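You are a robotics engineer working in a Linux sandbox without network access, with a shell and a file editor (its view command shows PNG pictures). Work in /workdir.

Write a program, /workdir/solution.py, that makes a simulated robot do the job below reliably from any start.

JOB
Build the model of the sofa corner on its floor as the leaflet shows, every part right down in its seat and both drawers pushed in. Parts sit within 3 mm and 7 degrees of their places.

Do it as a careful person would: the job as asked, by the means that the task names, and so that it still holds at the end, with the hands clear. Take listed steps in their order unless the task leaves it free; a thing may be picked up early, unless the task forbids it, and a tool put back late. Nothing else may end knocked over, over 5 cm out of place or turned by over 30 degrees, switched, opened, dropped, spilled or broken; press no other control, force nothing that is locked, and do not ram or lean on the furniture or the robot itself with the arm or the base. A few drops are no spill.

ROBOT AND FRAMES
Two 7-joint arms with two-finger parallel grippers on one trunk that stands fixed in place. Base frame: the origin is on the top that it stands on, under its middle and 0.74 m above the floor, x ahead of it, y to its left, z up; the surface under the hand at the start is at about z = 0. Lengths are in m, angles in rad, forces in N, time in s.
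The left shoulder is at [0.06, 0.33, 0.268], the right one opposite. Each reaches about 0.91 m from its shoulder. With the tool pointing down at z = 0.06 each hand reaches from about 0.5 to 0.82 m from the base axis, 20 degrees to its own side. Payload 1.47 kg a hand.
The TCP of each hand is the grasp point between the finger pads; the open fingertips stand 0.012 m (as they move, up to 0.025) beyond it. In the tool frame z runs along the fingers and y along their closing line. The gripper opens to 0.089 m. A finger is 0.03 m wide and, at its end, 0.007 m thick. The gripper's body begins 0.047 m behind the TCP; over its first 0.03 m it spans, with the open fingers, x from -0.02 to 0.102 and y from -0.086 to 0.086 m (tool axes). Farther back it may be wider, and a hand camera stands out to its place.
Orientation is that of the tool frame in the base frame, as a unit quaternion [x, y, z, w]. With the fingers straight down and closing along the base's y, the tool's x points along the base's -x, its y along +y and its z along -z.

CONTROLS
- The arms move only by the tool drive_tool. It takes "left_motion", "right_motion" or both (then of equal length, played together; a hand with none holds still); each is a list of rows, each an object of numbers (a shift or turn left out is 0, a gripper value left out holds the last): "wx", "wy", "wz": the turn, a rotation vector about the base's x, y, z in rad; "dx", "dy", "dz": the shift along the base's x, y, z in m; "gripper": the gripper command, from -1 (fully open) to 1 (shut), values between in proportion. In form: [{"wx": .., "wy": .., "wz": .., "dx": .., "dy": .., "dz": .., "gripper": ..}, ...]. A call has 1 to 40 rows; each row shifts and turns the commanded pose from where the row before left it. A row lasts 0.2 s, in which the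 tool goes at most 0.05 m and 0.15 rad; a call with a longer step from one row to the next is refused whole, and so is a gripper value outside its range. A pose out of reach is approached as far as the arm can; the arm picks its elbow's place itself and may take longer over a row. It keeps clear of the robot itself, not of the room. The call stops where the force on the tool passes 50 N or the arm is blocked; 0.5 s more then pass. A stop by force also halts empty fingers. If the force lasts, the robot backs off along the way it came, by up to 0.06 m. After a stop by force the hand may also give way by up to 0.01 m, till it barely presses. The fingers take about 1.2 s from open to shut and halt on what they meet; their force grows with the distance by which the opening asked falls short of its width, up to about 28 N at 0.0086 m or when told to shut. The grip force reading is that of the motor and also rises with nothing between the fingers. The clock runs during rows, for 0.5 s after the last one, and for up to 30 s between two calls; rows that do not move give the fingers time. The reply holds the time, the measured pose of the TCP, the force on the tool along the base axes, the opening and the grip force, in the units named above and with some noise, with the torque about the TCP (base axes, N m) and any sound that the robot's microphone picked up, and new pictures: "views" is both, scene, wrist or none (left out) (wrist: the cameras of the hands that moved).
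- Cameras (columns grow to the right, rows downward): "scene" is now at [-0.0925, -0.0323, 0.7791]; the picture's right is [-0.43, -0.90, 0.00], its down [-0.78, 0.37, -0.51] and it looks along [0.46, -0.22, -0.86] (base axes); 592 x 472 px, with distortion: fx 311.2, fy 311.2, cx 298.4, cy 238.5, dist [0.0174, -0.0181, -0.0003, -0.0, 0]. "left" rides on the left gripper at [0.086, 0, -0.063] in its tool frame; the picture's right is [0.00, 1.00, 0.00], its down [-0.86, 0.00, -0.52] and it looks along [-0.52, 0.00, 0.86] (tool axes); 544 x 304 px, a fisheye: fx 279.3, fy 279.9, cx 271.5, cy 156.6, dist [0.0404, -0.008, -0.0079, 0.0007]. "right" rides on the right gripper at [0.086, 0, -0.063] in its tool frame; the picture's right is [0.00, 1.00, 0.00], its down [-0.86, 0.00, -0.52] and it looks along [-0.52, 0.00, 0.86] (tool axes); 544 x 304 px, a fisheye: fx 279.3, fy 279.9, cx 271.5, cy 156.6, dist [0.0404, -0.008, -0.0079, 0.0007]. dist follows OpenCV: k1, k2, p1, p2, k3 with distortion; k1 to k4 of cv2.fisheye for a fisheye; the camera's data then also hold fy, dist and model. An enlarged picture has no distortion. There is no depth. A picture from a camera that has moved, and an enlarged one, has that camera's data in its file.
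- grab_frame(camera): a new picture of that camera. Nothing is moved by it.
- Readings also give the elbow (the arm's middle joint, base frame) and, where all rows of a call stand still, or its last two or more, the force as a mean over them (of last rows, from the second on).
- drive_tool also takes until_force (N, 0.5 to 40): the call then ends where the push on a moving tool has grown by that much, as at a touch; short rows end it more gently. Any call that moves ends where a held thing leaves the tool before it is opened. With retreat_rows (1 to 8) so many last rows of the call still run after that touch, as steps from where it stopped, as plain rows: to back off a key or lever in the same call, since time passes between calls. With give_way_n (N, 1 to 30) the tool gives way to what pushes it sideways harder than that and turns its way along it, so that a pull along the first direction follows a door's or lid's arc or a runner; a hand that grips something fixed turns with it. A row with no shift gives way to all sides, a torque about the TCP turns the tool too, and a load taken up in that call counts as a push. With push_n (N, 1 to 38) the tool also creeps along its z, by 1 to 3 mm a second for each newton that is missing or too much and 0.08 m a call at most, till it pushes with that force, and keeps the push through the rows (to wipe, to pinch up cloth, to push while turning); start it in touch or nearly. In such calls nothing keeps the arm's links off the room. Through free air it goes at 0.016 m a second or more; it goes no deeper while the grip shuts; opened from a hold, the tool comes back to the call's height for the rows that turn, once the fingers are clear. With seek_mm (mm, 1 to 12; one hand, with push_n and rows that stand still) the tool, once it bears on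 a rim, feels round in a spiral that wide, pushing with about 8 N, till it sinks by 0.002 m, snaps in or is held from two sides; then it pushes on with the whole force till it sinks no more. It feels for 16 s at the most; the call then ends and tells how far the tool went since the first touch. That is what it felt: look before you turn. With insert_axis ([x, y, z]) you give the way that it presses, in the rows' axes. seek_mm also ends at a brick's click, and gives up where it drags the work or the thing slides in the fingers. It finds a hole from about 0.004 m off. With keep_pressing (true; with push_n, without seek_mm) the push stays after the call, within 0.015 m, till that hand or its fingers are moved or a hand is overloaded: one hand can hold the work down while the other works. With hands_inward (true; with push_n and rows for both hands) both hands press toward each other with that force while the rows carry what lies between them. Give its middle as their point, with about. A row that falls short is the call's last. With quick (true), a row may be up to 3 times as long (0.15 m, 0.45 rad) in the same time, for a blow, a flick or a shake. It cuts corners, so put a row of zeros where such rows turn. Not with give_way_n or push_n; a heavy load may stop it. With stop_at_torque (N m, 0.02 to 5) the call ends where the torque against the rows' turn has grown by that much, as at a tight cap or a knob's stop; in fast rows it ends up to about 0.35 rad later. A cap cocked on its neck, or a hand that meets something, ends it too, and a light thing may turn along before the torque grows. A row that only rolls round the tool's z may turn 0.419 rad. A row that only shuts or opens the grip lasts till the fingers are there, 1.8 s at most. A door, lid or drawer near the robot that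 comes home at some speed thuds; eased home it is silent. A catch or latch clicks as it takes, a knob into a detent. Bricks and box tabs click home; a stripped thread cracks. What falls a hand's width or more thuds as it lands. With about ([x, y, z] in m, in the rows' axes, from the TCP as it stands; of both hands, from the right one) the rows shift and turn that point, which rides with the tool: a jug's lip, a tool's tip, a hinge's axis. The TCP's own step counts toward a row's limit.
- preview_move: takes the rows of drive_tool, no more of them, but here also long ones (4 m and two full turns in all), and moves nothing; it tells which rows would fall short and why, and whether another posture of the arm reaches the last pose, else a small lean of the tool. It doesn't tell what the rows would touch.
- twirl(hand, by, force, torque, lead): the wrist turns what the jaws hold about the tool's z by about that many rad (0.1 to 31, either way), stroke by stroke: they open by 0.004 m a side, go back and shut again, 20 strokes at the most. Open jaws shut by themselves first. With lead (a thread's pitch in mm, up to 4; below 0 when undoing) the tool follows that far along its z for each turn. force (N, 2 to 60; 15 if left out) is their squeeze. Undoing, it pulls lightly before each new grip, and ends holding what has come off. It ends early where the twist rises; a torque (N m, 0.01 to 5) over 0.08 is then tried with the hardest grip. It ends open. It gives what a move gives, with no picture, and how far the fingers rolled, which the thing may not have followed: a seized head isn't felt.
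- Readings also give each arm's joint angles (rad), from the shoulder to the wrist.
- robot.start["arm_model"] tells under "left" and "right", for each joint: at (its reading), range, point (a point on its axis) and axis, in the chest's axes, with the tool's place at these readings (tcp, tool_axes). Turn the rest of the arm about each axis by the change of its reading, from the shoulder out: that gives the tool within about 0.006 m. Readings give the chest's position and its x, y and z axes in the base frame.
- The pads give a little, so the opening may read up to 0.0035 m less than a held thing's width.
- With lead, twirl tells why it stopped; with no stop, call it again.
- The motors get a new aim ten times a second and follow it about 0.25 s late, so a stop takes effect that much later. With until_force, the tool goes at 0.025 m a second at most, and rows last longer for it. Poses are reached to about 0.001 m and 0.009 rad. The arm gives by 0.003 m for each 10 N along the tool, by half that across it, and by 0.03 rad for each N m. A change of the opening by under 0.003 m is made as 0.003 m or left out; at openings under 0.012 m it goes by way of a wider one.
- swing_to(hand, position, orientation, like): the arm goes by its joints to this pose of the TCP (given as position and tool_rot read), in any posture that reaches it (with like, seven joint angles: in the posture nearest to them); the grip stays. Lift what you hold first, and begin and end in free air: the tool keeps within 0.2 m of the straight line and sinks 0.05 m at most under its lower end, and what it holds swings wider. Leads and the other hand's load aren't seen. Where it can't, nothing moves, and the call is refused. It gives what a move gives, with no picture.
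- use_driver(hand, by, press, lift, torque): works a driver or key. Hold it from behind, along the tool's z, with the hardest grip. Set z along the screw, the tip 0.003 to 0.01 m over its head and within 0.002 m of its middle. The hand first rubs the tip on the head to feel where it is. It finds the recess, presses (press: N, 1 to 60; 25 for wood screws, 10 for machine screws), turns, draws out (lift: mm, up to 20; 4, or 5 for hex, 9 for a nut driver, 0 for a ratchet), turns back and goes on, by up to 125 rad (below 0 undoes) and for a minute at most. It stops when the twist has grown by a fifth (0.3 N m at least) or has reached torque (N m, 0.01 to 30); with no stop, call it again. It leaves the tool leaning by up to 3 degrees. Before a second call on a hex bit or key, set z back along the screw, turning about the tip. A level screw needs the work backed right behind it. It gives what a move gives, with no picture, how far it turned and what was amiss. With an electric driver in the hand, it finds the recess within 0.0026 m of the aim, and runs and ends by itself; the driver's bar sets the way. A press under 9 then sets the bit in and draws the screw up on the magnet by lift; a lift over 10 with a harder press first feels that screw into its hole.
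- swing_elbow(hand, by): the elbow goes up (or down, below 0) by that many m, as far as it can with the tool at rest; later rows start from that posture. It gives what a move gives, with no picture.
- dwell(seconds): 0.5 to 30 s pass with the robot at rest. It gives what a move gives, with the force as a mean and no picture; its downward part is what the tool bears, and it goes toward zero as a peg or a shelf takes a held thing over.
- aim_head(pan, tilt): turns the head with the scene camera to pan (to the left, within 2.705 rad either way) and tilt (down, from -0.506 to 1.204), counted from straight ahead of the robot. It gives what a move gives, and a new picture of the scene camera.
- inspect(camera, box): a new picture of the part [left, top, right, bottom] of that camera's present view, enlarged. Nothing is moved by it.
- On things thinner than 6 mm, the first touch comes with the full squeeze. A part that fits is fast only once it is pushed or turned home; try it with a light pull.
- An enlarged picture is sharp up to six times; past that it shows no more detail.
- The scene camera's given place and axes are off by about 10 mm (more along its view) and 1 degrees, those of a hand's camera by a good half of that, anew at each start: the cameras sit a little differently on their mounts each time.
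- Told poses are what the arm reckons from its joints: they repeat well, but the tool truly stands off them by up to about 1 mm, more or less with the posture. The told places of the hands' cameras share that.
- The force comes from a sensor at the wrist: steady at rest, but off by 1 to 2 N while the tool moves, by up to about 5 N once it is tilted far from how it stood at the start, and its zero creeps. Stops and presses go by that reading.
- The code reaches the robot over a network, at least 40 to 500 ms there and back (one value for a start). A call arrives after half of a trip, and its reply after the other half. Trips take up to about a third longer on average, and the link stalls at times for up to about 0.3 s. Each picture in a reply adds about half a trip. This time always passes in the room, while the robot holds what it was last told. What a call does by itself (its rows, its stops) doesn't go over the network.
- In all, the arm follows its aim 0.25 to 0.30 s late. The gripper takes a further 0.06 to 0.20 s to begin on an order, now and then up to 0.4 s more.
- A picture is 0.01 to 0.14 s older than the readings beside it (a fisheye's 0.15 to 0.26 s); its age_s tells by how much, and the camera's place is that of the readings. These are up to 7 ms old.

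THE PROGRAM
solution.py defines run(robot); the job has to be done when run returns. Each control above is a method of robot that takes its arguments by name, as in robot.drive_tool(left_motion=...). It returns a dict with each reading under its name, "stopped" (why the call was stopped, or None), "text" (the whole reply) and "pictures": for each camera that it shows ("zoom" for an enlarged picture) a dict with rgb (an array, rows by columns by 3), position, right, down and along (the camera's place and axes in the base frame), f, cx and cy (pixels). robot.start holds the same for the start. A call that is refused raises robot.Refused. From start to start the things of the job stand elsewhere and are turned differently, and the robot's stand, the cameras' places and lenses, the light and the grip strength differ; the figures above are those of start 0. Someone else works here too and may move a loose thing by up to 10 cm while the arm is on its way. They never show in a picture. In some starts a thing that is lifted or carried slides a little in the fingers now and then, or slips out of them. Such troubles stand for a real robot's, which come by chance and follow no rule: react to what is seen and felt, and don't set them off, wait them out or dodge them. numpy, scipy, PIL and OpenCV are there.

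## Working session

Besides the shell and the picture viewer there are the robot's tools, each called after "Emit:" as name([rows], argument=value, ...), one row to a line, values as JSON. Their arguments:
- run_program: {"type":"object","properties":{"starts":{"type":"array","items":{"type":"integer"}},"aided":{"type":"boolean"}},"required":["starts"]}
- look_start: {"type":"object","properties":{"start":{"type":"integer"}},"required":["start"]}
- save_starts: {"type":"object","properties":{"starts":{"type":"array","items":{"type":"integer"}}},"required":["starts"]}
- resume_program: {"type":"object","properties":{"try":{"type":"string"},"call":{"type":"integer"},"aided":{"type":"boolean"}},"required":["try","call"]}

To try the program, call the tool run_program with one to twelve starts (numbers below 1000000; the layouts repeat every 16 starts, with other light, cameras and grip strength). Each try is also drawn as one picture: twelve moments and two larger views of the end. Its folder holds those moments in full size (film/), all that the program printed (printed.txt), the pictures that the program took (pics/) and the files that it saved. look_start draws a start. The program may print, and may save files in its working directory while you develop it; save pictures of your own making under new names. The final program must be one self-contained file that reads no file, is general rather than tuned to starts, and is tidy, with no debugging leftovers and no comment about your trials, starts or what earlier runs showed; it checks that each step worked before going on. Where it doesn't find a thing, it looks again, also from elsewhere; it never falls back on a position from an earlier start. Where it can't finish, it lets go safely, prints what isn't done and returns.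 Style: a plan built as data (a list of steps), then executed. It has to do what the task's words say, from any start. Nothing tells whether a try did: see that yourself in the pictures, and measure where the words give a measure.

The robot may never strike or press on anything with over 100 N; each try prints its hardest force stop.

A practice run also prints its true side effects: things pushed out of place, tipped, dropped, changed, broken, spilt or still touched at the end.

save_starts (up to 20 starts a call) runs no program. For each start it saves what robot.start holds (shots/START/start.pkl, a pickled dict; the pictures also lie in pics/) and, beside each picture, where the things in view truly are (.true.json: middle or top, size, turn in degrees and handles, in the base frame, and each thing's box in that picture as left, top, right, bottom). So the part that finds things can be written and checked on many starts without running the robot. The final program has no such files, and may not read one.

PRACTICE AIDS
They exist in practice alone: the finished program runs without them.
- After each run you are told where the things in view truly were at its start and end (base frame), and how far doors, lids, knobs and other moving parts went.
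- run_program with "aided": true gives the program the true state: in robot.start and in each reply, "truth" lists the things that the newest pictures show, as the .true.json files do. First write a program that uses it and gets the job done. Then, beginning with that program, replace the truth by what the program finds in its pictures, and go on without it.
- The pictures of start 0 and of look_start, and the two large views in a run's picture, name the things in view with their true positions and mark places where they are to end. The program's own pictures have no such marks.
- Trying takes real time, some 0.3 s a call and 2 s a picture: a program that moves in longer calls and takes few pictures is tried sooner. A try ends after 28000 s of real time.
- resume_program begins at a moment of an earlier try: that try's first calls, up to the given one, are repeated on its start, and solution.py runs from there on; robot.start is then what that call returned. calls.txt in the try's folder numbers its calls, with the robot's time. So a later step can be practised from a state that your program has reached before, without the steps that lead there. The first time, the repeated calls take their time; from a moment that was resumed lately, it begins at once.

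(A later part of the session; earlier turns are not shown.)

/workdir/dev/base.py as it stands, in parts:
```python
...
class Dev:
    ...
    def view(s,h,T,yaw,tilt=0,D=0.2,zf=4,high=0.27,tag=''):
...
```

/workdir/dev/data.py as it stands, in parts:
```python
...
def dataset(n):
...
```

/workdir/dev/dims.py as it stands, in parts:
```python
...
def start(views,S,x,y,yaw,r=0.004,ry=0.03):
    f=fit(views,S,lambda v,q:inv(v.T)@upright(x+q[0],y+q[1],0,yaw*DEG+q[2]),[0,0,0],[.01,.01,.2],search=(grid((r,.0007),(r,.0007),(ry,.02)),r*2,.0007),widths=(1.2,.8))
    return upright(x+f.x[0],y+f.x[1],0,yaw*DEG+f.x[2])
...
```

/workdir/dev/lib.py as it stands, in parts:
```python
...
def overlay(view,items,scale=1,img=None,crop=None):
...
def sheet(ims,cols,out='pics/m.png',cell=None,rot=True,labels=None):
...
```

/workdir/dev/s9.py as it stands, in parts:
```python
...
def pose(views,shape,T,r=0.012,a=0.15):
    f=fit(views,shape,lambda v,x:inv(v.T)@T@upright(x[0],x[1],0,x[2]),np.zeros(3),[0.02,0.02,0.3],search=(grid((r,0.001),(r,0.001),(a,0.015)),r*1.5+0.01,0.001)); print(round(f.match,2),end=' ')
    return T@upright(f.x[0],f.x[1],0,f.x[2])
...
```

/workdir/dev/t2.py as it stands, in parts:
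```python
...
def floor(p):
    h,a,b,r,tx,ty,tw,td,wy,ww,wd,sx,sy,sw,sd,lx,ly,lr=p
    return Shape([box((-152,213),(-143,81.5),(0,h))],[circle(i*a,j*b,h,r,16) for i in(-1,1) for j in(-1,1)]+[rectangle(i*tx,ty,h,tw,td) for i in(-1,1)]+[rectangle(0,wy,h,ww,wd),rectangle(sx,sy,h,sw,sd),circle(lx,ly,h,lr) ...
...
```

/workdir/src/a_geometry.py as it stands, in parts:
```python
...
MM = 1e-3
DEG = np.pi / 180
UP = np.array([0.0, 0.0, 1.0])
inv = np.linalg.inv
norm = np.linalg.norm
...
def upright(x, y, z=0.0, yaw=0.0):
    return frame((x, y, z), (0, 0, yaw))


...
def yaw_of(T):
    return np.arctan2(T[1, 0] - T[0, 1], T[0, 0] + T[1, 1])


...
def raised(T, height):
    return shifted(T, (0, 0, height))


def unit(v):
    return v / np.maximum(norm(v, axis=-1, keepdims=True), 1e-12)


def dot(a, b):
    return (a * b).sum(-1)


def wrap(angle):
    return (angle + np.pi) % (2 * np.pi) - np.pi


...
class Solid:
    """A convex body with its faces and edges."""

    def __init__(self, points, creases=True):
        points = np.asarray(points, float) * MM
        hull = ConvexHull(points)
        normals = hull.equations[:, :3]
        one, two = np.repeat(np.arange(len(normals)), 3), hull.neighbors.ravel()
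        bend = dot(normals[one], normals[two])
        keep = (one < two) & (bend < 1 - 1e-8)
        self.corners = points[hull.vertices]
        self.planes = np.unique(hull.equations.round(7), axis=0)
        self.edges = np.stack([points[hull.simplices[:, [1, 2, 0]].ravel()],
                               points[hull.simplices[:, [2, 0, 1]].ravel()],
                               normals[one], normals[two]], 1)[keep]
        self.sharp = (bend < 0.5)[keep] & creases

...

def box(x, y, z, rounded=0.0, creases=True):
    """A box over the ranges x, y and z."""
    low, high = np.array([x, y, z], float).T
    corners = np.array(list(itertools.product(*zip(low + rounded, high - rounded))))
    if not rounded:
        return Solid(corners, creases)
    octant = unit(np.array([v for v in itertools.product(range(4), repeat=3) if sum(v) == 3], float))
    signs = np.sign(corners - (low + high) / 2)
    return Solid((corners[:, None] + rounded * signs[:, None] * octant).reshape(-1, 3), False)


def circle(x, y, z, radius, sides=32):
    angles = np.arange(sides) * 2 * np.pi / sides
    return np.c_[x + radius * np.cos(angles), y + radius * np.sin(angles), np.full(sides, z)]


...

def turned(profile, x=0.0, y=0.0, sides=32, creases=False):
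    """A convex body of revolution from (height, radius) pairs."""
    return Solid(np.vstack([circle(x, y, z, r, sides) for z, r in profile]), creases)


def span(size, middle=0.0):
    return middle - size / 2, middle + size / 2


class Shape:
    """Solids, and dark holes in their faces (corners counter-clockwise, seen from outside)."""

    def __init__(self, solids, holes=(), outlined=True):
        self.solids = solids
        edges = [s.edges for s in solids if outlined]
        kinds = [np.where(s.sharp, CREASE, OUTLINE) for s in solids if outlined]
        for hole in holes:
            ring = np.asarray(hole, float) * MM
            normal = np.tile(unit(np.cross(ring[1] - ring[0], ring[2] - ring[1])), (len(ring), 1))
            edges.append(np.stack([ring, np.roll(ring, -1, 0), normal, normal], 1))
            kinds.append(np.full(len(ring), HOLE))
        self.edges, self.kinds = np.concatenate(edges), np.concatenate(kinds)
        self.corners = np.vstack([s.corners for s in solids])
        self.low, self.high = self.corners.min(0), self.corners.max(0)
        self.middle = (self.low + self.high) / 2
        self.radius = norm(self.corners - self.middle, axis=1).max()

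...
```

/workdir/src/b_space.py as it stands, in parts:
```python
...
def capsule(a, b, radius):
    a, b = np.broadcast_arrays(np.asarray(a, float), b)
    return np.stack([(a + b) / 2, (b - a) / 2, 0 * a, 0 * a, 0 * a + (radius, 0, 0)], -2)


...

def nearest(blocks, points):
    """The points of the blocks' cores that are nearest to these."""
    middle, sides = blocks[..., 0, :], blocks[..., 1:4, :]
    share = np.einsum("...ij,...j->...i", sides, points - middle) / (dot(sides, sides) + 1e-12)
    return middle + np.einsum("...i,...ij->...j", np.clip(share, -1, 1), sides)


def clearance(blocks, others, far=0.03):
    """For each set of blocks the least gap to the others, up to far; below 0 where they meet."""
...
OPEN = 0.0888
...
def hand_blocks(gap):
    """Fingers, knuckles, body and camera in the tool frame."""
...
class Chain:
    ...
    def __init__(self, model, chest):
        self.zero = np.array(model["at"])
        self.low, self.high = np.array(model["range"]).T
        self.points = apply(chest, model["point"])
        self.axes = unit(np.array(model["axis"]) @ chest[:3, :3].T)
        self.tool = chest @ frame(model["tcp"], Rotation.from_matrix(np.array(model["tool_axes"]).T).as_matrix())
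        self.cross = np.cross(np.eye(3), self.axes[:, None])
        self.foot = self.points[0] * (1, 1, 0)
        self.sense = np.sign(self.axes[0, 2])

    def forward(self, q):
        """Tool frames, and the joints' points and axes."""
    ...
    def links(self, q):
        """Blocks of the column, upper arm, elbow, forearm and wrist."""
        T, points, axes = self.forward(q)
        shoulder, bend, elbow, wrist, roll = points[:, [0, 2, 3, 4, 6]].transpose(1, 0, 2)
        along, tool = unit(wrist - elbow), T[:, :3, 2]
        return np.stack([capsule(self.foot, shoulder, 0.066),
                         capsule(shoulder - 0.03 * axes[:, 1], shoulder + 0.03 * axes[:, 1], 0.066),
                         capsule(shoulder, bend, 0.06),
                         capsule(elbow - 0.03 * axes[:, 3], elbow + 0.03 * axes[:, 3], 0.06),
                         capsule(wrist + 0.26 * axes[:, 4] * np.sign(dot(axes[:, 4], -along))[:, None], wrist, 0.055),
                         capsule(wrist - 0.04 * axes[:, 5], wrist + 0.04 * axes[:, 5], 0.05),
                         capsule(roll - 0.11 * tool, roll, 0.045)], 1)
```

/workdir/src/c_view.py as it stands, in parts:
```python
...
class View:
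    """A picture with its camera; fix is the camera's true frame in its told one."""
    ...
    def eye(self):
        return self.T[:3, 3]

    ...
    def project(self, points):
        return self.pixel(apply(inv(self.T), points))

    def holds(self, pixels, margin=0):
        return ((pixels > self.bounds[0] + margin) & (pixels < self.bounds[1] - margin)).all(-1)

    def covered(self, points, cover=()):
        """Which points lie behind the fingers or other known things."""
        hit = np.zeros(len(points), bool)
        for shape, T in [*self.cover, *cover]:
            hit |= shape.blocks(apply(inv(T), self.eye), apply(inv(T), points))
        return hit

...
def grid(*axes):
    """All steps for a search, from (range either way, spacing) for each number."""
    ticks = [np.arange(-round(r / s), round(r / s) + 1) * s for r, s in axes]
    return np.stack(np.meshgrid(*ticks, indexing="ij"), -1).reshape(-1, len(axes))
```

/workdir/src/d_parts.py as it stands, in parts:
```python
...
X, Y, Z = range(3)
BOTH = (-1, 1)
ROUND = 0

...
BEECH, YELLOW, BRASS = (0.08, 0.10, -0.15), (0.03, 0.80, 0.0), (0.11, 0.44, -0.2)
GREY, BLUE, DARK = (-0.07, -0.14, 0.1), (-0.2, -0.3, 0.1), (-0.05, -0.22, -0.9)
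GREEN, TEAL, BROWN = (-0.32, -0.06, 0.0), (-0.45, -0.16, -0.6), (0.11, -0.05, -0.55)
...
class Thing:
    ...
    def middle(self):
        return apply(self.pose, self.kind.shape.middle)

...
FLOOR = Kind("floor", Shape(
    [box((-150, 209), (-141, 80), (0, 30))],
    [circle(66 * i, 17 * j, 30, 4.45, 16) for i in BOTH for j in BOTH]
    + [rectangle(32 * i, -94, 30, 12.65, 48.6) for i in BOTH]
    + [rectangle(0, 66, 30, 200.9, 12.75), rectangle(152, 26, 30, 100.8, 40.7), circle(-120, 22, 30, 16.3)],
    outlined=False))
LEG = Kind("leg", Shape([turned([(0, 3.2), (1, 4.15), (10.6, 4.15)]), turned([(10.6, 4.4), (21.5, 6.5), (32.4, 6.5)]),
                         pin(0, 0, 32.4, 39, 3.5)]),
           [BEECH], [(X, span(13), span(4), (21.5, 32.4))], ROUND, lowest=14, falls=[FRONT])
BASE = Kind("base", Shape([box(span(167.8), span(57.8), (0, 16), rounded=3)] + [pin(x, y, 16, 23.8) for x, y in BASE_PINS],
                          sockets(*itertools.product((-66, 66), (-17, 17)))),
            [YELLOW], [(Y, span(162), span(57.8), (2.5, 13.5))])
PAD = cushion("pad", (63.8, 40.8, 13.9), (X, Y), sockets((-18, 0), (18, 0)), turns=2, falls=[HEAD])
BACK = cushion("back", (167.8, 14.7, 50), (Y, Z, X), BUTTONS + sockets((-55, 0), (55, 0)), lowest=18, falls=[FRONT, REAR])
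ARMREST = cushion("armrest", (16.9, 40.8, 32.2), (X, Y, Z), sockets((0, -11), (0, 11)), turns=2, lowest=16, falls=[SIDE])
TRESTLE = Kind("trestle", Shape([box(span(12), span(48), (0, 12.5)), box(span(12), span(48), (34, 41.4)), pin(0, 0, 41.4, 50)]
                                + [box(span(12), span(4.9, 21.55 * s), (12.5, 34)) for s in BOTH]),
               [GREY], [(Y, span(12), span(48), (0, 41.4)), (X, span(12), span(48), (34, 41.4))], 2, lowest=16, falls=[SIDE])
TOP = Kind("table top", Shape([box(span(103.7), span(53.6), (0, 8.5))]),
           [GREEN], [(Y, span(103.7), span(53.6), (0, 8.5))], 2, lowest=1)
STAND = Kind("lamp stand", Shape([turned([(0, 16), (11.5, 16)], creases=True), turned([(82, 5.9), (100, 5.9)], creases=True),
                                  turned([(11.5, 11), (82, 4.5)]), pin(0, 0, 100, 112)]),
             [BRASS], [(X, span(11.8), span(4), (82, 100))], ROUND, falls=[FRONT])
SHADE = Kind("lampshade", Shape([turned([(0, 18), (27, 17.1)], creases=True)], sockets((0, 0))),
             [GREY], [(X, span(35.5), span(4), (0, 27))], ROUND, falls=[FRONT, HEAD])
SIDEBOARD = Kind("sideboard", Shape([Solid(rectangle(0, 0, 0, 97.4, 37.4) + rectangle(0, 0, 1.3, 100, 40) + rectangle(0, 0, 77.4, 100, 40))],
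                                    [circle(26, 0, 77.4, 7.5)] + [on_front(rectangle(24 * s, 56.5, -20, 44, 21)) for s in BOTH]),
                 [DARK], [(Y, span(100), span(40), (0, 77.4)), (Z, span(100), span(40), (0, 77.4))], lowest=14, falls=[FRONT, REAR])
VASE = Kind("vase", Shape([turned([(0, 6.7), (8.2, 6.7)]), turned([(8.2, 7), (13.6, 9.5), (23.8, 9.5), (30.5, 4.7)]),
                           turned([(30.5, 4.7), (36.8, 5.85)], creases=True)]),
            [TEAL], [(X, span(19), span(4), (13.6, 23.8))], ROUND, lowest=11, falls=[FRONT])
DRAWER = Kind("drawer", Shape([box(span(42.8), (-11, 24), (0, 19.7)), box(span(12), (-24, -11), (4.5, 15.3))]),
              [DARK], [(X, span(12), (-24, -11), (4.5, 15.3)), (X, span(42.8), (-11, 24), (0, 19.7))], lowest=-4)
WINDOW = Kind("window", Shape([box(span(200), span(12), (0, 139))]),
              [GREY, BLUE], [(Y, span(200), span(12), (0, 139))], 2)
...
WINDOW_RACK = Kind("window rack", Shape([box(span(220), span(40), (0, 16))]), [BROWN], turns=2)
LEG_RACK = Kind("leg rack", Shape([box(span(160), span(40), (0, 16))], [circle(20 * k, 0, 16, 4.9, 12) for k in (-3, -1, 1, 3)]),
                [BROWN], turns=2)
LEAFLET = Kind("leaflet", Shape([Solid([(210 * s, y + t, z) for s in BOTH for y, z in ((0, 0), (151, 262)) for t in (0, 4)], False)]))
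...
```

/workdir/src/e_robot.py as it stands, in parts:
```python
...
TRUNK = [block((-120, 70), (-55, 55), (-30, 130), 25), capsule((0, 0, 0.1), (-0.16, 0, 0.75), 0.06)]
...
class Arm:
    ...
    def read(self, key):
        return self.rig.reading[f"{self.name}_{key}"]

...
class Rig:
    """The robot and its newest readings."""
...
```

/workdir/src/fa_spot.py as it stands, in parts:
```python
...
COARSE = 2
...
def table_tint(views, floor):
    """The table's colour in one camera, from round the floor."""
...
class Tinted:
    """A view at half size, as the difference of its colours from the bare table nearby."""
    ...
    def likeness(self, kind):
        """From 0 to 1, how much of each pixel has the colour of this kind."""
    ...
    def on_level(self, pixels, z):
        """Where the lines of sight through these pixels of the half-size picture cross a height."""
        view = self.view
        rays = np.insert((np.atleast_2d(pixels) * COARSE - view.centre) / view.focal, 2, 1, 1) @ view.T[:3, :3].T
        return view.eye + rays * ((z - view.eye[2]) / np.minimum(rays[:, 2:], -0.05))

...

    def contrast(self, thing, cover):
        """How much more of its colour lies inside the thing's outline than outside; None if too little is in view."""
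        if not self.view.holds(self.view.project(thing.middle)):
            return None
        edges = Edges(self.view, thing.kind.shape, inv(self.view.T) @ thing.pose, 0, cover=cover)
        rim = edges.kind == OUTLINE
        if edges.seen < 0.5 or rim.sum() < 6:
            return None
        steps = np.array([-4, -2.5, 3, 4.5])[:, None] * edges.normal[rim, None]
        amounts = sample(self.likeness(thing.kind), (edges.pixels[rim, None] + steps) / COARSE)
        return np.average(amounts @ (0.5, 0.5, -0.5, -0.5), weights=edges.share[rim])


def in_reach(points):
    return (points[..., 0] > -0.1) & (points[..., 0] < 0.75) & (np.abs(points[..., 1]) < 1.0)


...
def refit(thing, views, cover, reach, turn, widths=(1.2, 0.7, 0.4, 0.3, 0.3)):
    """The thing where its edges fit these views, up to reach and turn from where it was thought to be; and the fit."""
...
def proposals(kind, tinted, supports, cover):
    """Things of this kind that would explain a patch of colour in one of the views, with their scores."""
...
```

View /workdir/pics/m.png

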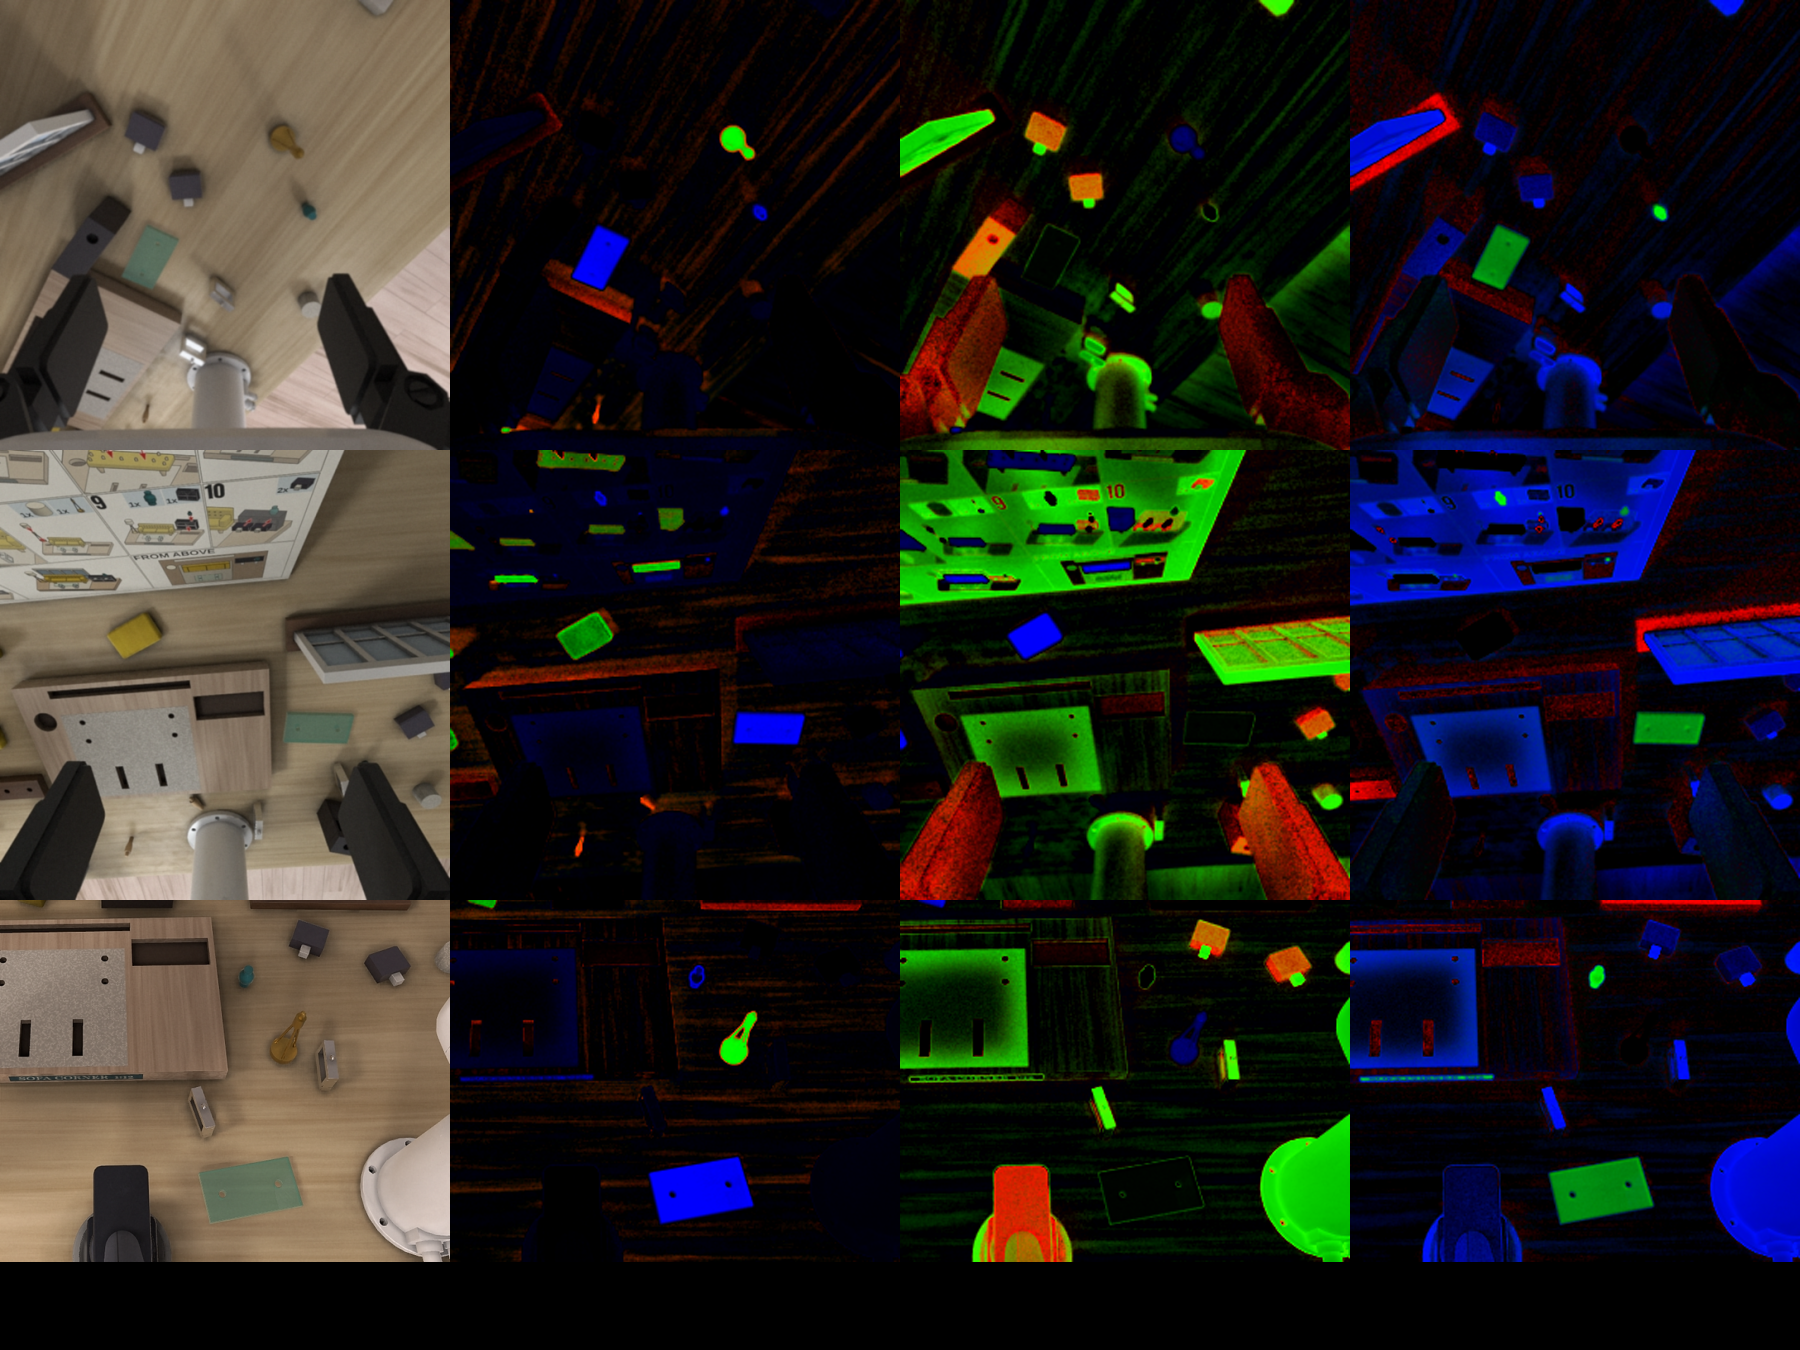

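```bash
cd /workdir && python - <<'E'
s=open('src/a_geometry.py').read()
s=s.replace('''    def __init__(self, points, creases=True):
        points = np.asarray(points, float) * MM''','''    def __init__(self, points, creases=True, outlined=True):
        points = np.asarray(points, float) * MM''')
s=s.replace("keep = (one < two) & (bend < 1 - 1e-8)","keep = (one < two) & (bend < 1 - 1e-8) & outlined")
s=s.replace('''def box(x, y, z, rounded=0.0, creases=True):''','''def box(x, y, z, rounded=0.0, **looks):''').replace("return Solid(corners, creases)","return Solid(corners, **looks)")
s=s.replace('''def turned(profile, x=0.0, y=0.0, sides=32, creases=False):''','''def turned(profile, x=0.0, y=0.0, sides=32, creases=False, **looks):''').replace("for z, r in profile]), creases)","for z, r in profile]), creases, **looks)")
s=s.replace("def __init__(self, solids, holes=(), outlined=True):","def __init__(self, solids, holes=()):").replace("for s in solids if outlined]","for s in solids]")
open('src/a_geometry.py','w').write(s)
s=open('src/d_parts.py').read()
s=s.replace("[box((-150, 209), (-141, 80), (0, 30))],","[box((-150, 209), (-141, 80), (0, 30), outlined=False)],").replace("circle(-120, 22, 30, 16.3)],\n    outlined=False))","circle(-120, 22, 30, 16.3)]))")
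s=s.replace("turned([(11.5, 11), (82, 4.5)])","turned([(11.5, 11), (82, 4.5)], outlined=False)")
s=s.replace("GREY, BLUE, DARK = (-0.07, -0.14, 0.1), (-0.2, -0.3, 0.1), (-0.05, -0.22, -0.9)","GREY, BLUE, DARK, BLACK = (-0.07, -0.14, 0.1), (-0.2, -0.3, 0.1), (-0.05, -0.22, -0.9), (0.0, -0.07, -1.3)")
s=s.replace("[DARK], [(Y, span(100)","[DARK, BLACK], [(Y, span(100)")
open('src/d_parts.py','w').write(s)
s=open('src/b_space.py').read()
s=s.replace('''def nearest(blocks''','''def as_cover(blocks):
    """The blocks as things that hide what lies behind them: (shape, pose) pairs."""
    signs = np.array(list(itertools.product(BOTH, repeat=3)))
    ball = unit(np.array([v for v in itertools.product((-1, 0, 1), repeat=3) if any(v)], float))
    clouds = [(b[0] + signs @ b[1:4])[:, None] + 1.05 * b[4, 0] * ball for b in blocks]
    return [(Shape([Solid(np.unique(cloud.reshape(-1, 3) / MM, axis=0), outlined=False)]), np.eye(4)) for cloud in clouds]


def nearest(blocks''')
open('src/b_space.py','w').write(s)
s=open('src/d_parts.py').read().replace("BOTH = (-1, 1)\n",""); open('src/d_parts.py','w').write(s)
s=open('src/a_geometry.py').read().replace("DEG = np.pi / 180\n","DEG = np.pi / 180\nBOTH = (-1, 1)\n"); open('src/a_geometry.py','w').write(s)
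E
cat >> src/fa_spot.py <<'E'


def alike(a, b, reach, turn):
    """Whether two things of one kind stand much the same."""
    if norm(a.middle - b.middle) > reach:
        return False
    agree = dot(a.pose[:3, :3].T, b.pose[:3, :3].T)
    return agree[2] > np.cos(turn) and (a.kind.turns == ROUND or np.abs(agree).min() > np.cos(turn))


def appraise(thing, tinted, cover, reach=10 * MM):
    """The thing fitted to all views that show it, and from 0 to 1 how well they bear it out."""
    showing = [t for t in tinted if t.contrast(thing, cover) is not None]
    showing = sorted(showing, key=lambda t: norm(t.view.eye - thing.middle) / t.view.focal[0])[:6]
    if not showing:
        return 0.0, thing
    views, widths = [t.view for t in showing], (2, 1.3, 1)
    thing, found = refit(thing, views, cover, reach, 12 * DEG, widths)
    if thing.kind.turns == 1:
        about = upright(*thing.middle)
        twin = Thing(thing.kind, about @ upright(0, 0, 0, np.pi) @ inv(about) @ thing.pose)
        thing, found = max((thing, found), refit(twin, views, cover, 3 * MM, 2 * DEG, widths), key=lambda pair: pair[1].evidence)
    contrasts = sorted((t.contrast(thing, cover) or 0.0 for t in showing), reverse=True)
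    thing.info = (np.round(contrasts, 2).tolist(), round(found.match, 2), round(found.evidence, 2))
    return np.mean([*contrasts[:(len(contrasts) + 2) // 2], 0.3]) * found.match, thing


def discover(kind, count, tinted, known, supports=(0.0,)):
    """Up to count things of this kind that the views show, apart from the known things."""
    cover = [(t.kind.shape, t.pose) for t in known]
    taken, tried, rated = [b for t in known for b in t.blocks], [], []
    for _, thing in proposals(kind, tinted, supports, cover):
        if len(tried) < 8 + 5 * count and not any(alike(thing, t, 7 * MM, 20 * DEG) for t in tried) \
                and clearance(thing.blocks, taken) > -8 * MM:
            tried.append(thing)
            rated.append(appraise(thing, tinted, cover))
    found = []
    LOG.append((kind, rated))
    for merit, thing in sorted(rated, key=lambda pair: -pair[0]):
        if merit > 0.2 and len(found) < count and clearance(thing.blocks, taken) > -3 * MM:
            found.append(thing)
            taken += list(thing.blocks)
    return found


def find_leaflet(view, floor):
    """The leaflet that leans behind the floor."""
    guesses = [Thing(LEAFLET, floor @ upright(x, y)) for x, y, _ in grid((0.2, 0.05), (0.05, 0.05), (0, 1)) + (0, 0.19, 0)]
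    return max((refit(guess, [view], (), 0.032, 8 * DEG, (8, 5, 4)) for guess in guesses), key=lambda pair: pair[1].evidence)
E
cat > dev/s12.py <<'E'
exec(open('dev/data.py').read())
COUNT={WINDOW:1,BASE:1,BACK:1,SIDEBOARD:1,LEG_RACK:1,TOP:1,PAD:2,ARMREST:2,DRAWER:2,STAND:1,VASE:1,SHADE:1,TRESTLE:2,LEG:4}
class R: pass
def prep(n):
    o=dataset(n); F=o['floor']; r=R(); r.start=pickle.load(open(f'shots/{n}/start.pkl','rb')); rig=Rig(r)
    body={a.name:as_cover(a.chain.links(a.parking)[0]) for a in rig.arms}; trunk=as_cover(TRUNK); hand=as_cover(hand_blocks(OPEN)[6:7])
    T=[]
    ref=table_tint(o['scene'][8:],F)
    for v in o['scene']:
        v.cover=body['left']+body['right']+trunk
        if not v.lens: T.append(Tinted(v,ref))
    for h,g in(('left','right'),('right','left')):
        ref=table_tint([w for w in o['cal'] if w.hand==h],F)
        for v in o['hand']:
            if v.hand==h: v.cover+=body[h][:2]+body[g]+trunk+[(hand[0][0],v.tool)]; T.append(Tinted(v,ref))
    return o,T
if __name__=='__main__':
  for n in map(int,sys.argv[2:]):
    o,T=prep(n); F=o['floor']; LOG=[]; t0=time.time()
    leaf,f=find_leaflet(o['scene'][8],F); known=[Thing(FLOOR,F),leaf]
    print('L',n,'leaflet',(leaf.pose[:2,3]*1e3).round(),round(yaw_of(leaf.pose)/DEG),round(f.match,2))
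    for k,c in COUNT.items():
        t1=time.time(); got=discover(k,c,T,known); known+=got
        if k is WINDOW and got: known.append(Thing(WINDOW_RACK,raised(got[0].pose,-6.5*MM)))
        rated=sorted(LOG[-1][1],key=lambda p:-p[0]); line=[]; bad=len(got)<c
        for m,t in rated:
            tr=min((x for x in o['things'] if x.kind is k),key=lambda x:norm(x.middle-t.middle),default=None)
            e=norm((tr.middle-t.middle)[:2])*1e3 if tr else -1
            if t in got:
                dy=0 if not tr or k.turns==0 else abs(wrap((yaw_of(tr.pose)-yaw_of(t.pose))*k.turns))/k.turns/DEG
                bad|= (e>4 or dy>5 or m<0.35 or (t.pose[2,2]<.9)!=bool(tr and tr.tilt)) 
                line.append(f'{m:.2f}(e{e:.0f},y{dy:.0f}{",lying" if t.pose[2,2]<.9 else ""})'+(str(t.info) if sys.argv[1]=='vv' else ''))
            elif all(norm(g.middle-t.middle)>0.02 for g in got) and not any('|' in x for x in line) and len(line)>=len(got): line.append(f'| {m:.2f}(e{e:.0f})'); bad|=m>0.2
        if bad or 'v' in sys.argv[1]: print('  ',k.name,f'{len(got)}/{c}',*line,f'{time.time()-t1:.1f}s')
    print('   time',round(time.time()-t0))
    pickle.dump([(t.kind.name,t.pose) for t in known],open(f'dev/set/room{n}.pkl','wb'))
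E
OMP_NUM_THREADS=1 python dev/s12.py vv 1
```

```text
L 1 leaflet [ 518. -181.] -88 0.99
   window 1/1 0.47(e2,y0)([0.88, 0.59, 0.58, 0.53], np.float64(0.8), np.float64(1.63)) | 0.17(e503) 3.3s
   base 1/1 0.50(e1,y0)([0.62, 0.6, 0.6, 0.6, 0.59, 0.58], np.float64(0.92), np.float64(2.68)) | 0.27(e31) 8.7s
   back 1/1 0.64(e1,y0)([0.84, 0.78, 0.78, 0.77, 0.77, 0.74], np.float64(0.92), np.float64(2.56)) | 0.19(e18) 9.4s
   sideboard 0/1 | 0.16(e1) 3.3s
   leg rack 1/1 0.48(e-1,y0)([0.61, 0.59, 0.59, 0.59, 0.57, 0.38], np.float64(0.88), np.float64(3.06)) 1.6s
   table top 1/1 0.43(e1,y0)([0.88, 0.67], np.float64(0.69), np.float64(0.26)) 0.2s
   pad 2/2 0.81(e1,y0)([0.94, 0.94, 0.94, 0.94, 0.92, 0.9], np.float64(0.99), np.float64(1.18)) 0.76(e1,y0)([0.94, 0.93, 0.88, 0.85, 0.77], np.float64(0.99), np.float64(0.9)) | 0.16(e110) 3.8s
   armrest 2/2 0.71(e1,y1)([0.91, 0.9, 0.79, 0.79, 0.78, 0.78], np.float64(0.96), np.float64(0.6)) 0.70(e1,y1)([0.91, 0.91, 0.84, 0.82], np.float64(0.95), np.float64(0.39)) | 0.51(e212) 3.9s
   drawer 2/2 0.39(e1,y1)([0.54, 0.52], np.float64(0.85), np.float64(0.35)) 0.30(e2,y1)([0.49, 0.38], np.float64(0.77), np.float64(0.28)) | 0.10(e409) 2.1s
   lamp stand 1/1 0.43(e2,y0)([0.77], np.float64(0.8), np.float64(0.11)) | 0.12(e47) 1.0s
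   vase 1/1 0.47(e2,y0)([0.84, 0.75], np.float64(0.74), np.float64(0.12)) | 0.05(e237) 0.7s
   lampshade 1/1 0.47(e1,y0,lying)([0.93, 0.93, 0.23], np.float64(0.65), np.float64(0.1)) | 0.41(e547) 2.5s
   trestle 1/2 0.23(e1,y1)([0.41, 0.37, 0.08], np.float64(0.64), np.float64(0.31)) | 0.19(e1) 4.2s
   leg 4/4 0.59(e1,y0)([0.88, 0.84, 0.83, 0.78, 0.52, 0.51], np.float64(0.82), np.float64(0.31)) 0.53(e1,y0)([0.86, 0.82, 0.53, 0.5, 0.5], np.float64(0.85), np.float64(0.25)) 0.47(e0,y0)([0.64, 0.6, 0.59, 0.57, 0.56, 0.52], np.float64(0.87), np.float64(0.35)) 0.44(e1,y0)([0.6, 0.6, 0.52, 0.52, 0.51, 0.51], np.float64(0.86), np.float64(0.3)) | 0.36(e458) 5.7s
   time 51
```

```bash
cd /workdir && python - <<'E'
s=open('src/fa_spot.py').read()
a=s.index("    def contrast(self"); b=s.index("def in_reach")
s=s[:a]+'''    def contrast(self, thing, cover):
        """How much more of its colour lies inside the thing's outline than outside; None if too little is in view."""
        if not self.view.holds(self.view.project(thing.middle)):
            return None
        stencil, corner = self.stencil(thing)
        means = []
        for part, z, least in ((stencil > 0, thing.middle[2], 0.55), (stencil < 0, 1 * MM, 0.25)):
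            pixels = np.argwhere(part)[::1 + part.sum() // 200, ::-1] + corner
            free = self.view.holds(pixels * COARSE) & ~self.view.covered(self.on_level(pixels, z), cover)
            if free.sum() <= least * len(free):
                return None
            means.append(self.likeness(thing.kind)[tuple(pixels[free].T[::-1])].mean())
        return means[0] - means[1]


'''+s[b:]
s=s.replace("np.round(contrasts, 2).tolist(), round(found.match, 2), round(found.evidence, 2))","[round(float(c),2) for c in contrasts], round(float(found.match), 2)); thing.views=views")
open('src/fa_spot.py','w').write(s)
s=open('dev/s12.py').read()
s=s.replace("line.append(f'| {m:.2f}(e{e:.0f})'); bad|=m>0.2","line.append(f'| {m:.2f}(e{e:.0f})'+(str(getattr(t,'info','')) if sys.argv[1]=='vv' else '')); bad|=m>0.2; show(t,m,n,0.15)")
s=s.replace("if t in got:","if t in got:\n                if m<0.35 or t.pose[2,2]<.9: show(t,m,n,0)")
s=s.replace("if __name__","""IMS=[];LB=[]
def show(t,m,n,thr):
    if m>thr:
        for v in t.views[:2]: IMS.append(overlay(v,[(t.kind.shape,t.pose)],2,crop=40)); LB.append(f'{n} {t.kind.name} {m:.2f}'+'x'*(thr>0))
if __name__""")
s+="  if IMS: sheet(IMS[:50],10,cell=190,rot=False,labels=LB,out=f'pics/m{sys.argv[2]}.png')\n"
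open('dev/s12.py','w').write(s)
E
OMP_NUM_THREADS=1 python dev/s12.py vv 1
```

```text
L 1 leaflet [ 518. -181.] -88 0.99
   window 1/1 0.53(e2,y0)([0.81, 0.77, 0.77, 0.77], 0.8) | 0.27(e438)([0.57, 0.57, 0.56, 0.51], 0.54) 3.0s
   base 1/1 0.67(e1,y0)([0.85, 0.84, 0.84, 0.84, 0.83, 0.83], 0.92) | 0.34(e31)([0.6, 0.6, 0.59, 0.57, 0.55, 0.55], 0.64) 7.8s
   back 1/1 0.62(e1,y0)([0.81, 0.78, 0.77, 0.73, 0.72, 0.72], 0.92) | 0.26(e18)([0.71, 0.49, 0.48, 0.48, 0.44, -0.09], 0.52) 8.8s
   sideboard 0/1 | 0.15(e1)([0.59, 0.58, 0.11, 0.1, 0.1, 0.1], 0.43) 3.1s
   leg rack 1/1 0.52(e-1,y0)([0.67, 0.67, 0.66, 0.66, 0.58, 0.41], 0.88) 1.5s
   table top 1/1 0.43(e1,y0)([0.84, 0.73], 0.69) 0.2s
   pad 2/2 0.74(e1,y0)([0.86, 0.86, 0.86, 0.86, 0.86, 0.85], 0.99) 0.70(e1,y0)([0.87, 0.86, 0.79, 0.75, 0.72], 0.99) | 0.19(e110)([0.4, 0.39, 0.38, 0.32, 0.31, 0.31], 0.53) 3.5s
   armrest 2/2 0.63(e1,y1)([0.78, 0.77, 0.73, 0.72, 0.71, 0.71], 0.96) 0.62(e1,y1)([0.82, 0.8, 0.71, 0.7], 0.95) | 0.61(e142)([0.86, 0.86, 0.85, 0.84, 0.84, 0.0], 0.82) 3.6s
   drawer 2/2 0.42(e1,y1)([0.59, 0.58], 0.85) 0.36(e2,y1)([0.55, 0.53], 0.77) | 0.12(e170)([0.4, 0.39, 0.39, 0.37, -0.03, -0.1], 0.32) 1.7s
   lamp stand 1/1 0.41(e2,y0)([0.72], 0.8) | 0.15(e872)([0.44, 0.44, 0.41, 0.41, 0.4, 0.32], 0.37) 1.1s
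   vase 1/1 0.36(e2,y0)([0.58, 0.57], 0.74) | 0.02(e289)([0.43, 0.0, 0.0, 0.0, -0.0], 0.13) 0.6s
   lampshade 1/1 0.30(e1,y0)([0.33], 0.96) | 0.11(e150)([0.37, 0.11, 0.0], 0.44) 2.3s
   trestle 2/2 0.24(e1,y1)([0.46, 0.39, 0.28], 0.64) 0.22(e1,y1)([0.46, 0.29], 0.63) | 0.22(e47)([0.72, 0.2], 0.53) 4.1s
   leg 4/4 0.43(e1,y0)([0.66, 0.6, 0.53, 0.52, 0.48, 0.47], 0.82) 0.41(e0,y0)([0.53, 0.53, 0.49, 0.49, 0.47, 0.46], 0.87) 0.41(e1,y0)([0.59, 0.58, 0.46, 0.45, 0.41], 0.85) 0.35(e1,y0)([0.45, 0.44, 0.43, 0.43, 0.42, 0.41], 0.86) | 0.12(e499)([0.41, -0.0], 0.5) 5.7s
   time 48
```

View /workdir/pics/m1.png

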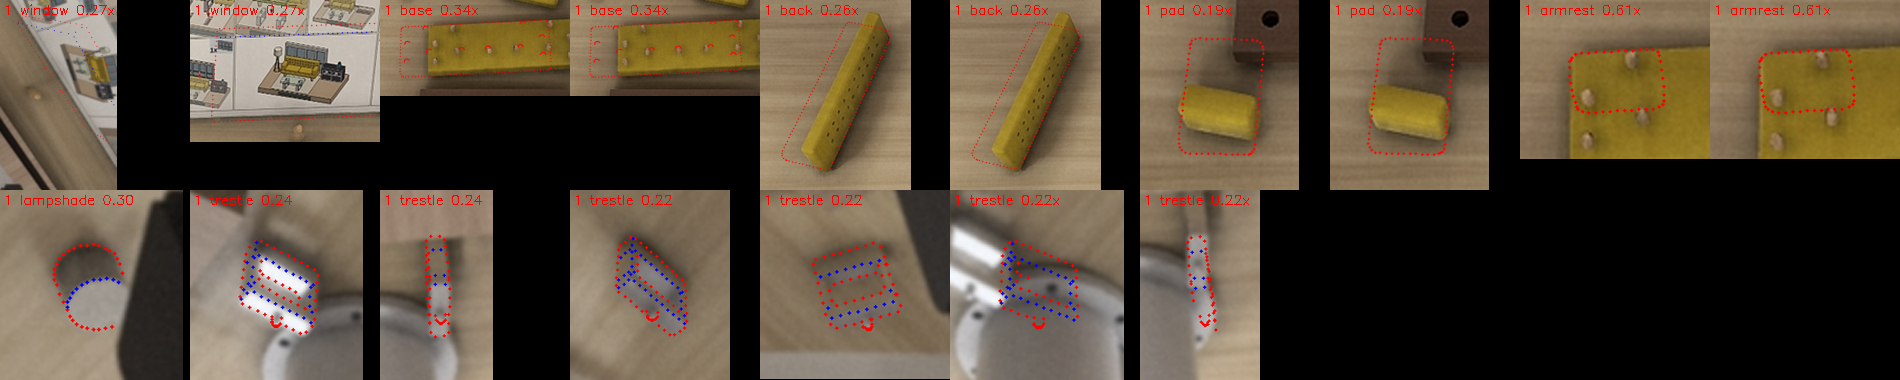

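```bash
cd /workdir && cat > dev/s13.py <<'E'
__name__='x'
exec(open('dev/s12.py').read())
o,T=prep(1); t=[t for t in o['things'] if t.kind is SIDEBOARD][0]; ims=[]
for s in T:
    c=s.contrast(t,[])
    if c is not None: ims.append(overlay(s.view,[(t.kind.shape,t.pose)],2,crop=60))
for i in (3,4):
    v=T[i].view; p=np.argwhere(np.ones((119,148)))[:,::-1]*2; m=v.covered(T[i].on_level(p,0)).reshape(119,148)
    im=v.rgb[...,::-1].copy(); im[cv2.resize(m.astype(np.uint8),im.shape[1::-1],interpolation=0)>0,0]//=2; ims.append(im)
v=T[-3].view; p=np.argwhere(np.ones((136,136)))[:,::-1]*2; m=v.covered(T[-3].on_level(p,0)).reshape(136,136)
im=v.rgb[...,::-1].copy(); im[cv2.resize(m.astype(np.uint8),im.shape[1::-1],interpolation=0)>0,2]=200; ims.append(im)
sheet(ims,5,cell=360,rot=False)
E
rm -f pics/m.png; python dev/s13.py
```

```text
(no output)
```

View /workdir/pics/m.png

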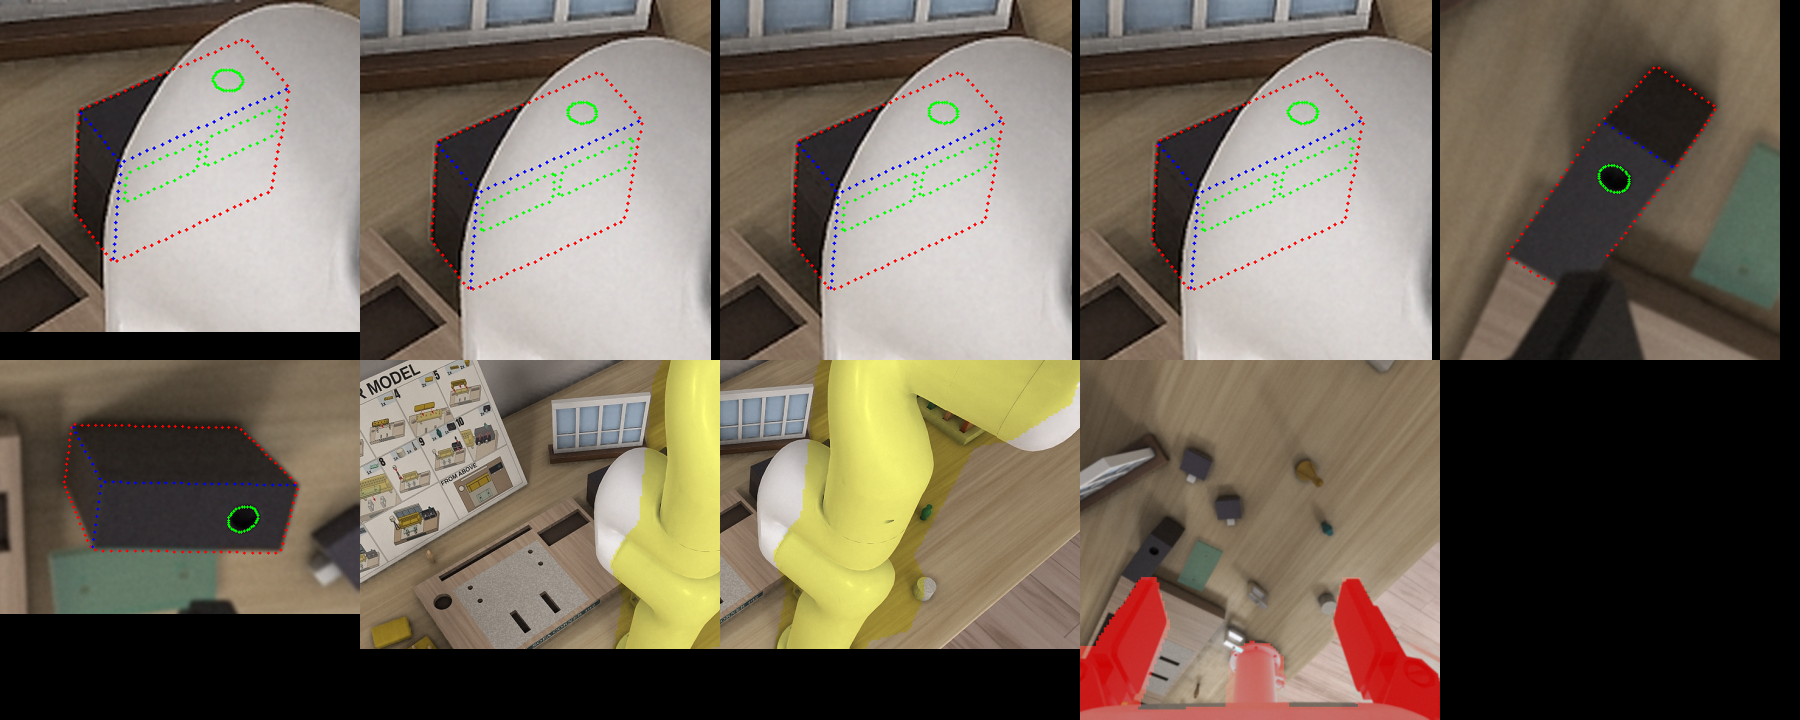

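```bash
cd /workdir && python - <<'E'
s=open('src/b_space.py').read()
a=s.index("        along, tool = unit(wrist - elbow)")
s=s[:a]+'''        sideways, tool = self.sense * axes, T[:, :3, 2]
        forearm = axes[:, 4] * np.sign(dot(axes[:, 4], elbow - wrist))[:, None]
        return np.stack([capsule(self.foot, shoulder - 0.06 * UP, 0.055),
                         capsule(shoulder, shoulder + self.side * 0.07 * axes[:, 1], 0.06),
                         capsule(shoulder, bend, 0.056),
                         capsule(elbow, elbow + self.side * 0.06 * axes[:, 3], 0.056),
                         capsule(wrist + 0.28 * forearm, wrist, 0.052),
                         capsule(wrist - 0.04 * axes[:, 5], wrist + 0.04 * axes[:, 5], 0.05),
                         capsule(roll - 0.11 * tool, roll, 0.045)], 1)
'''
s=s.replace("sideways, tool = self.sense * axes, T[:, :3, 2]","tool = T[:, :3, 2]")
s=s.replace("        self.sense = np.sign(self.axes[0, 2])\n","        self.sense = np.sign(self.axes[0, 2])\n        self.side = 1\n")
open('src/b_space.py','w').write(s)
E
cat > dev/s14.py <<'E'
__name__='x'
exec(open('dev/s12.py').read())
ims=[]
def draw(v,blocks):
    im=cv2.resize(v.rgb[...,::-1],None,fx=1.4,fy=1.4)
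    for k,(sh,T) in enumerate(as_cover(blocks)):
        cv2.polylines(im,[cv2.convexHull((v.project(sh.corners)*1.4).astype(np.int32))],True,[(0,0,255),(0,200,0),(255,0,0)][k%3],1)
    return im
for n in (1,4):
    o=dataset(n); r=R(); r.start=pickle.load(open(f'shots/{n}/start.pkl','rb')); rig=Rig(r); fix=inv(o['scene'][0].told)@o['scene'][0].T
    if n==1:
        for a in rig.arms: print(a.name,a.chain.sense,a.chain.forward(a.parking)[2][0][[1,3,5]])
        for i in (0,3): ims.append(draw(o['scene'][i],np.vstack([a.chain.links(a.parking)[0] for a in rig.arms]+[TRUNK])))
    ims.append(draw(View(r.start['pictures']['scene'],fix),np.vstack([a.chain.links(a.q)[0] for a in rig.arms])))
sheet(ims,2,rot=False)
E
rm -f pics/m.png; python dev/s14.py
```

```text
left -1.0 [[-0.99  0.17  0.  ]
 [-0.99  0.17  0.  ]
 [-0.99  0.17  0.  ]]
right 1.0 [[ 0.99  0.17  0.  ]
 [ 0.99  0.17 -0.  ]
 [ 0.99  0.17 -0.  ]]
```

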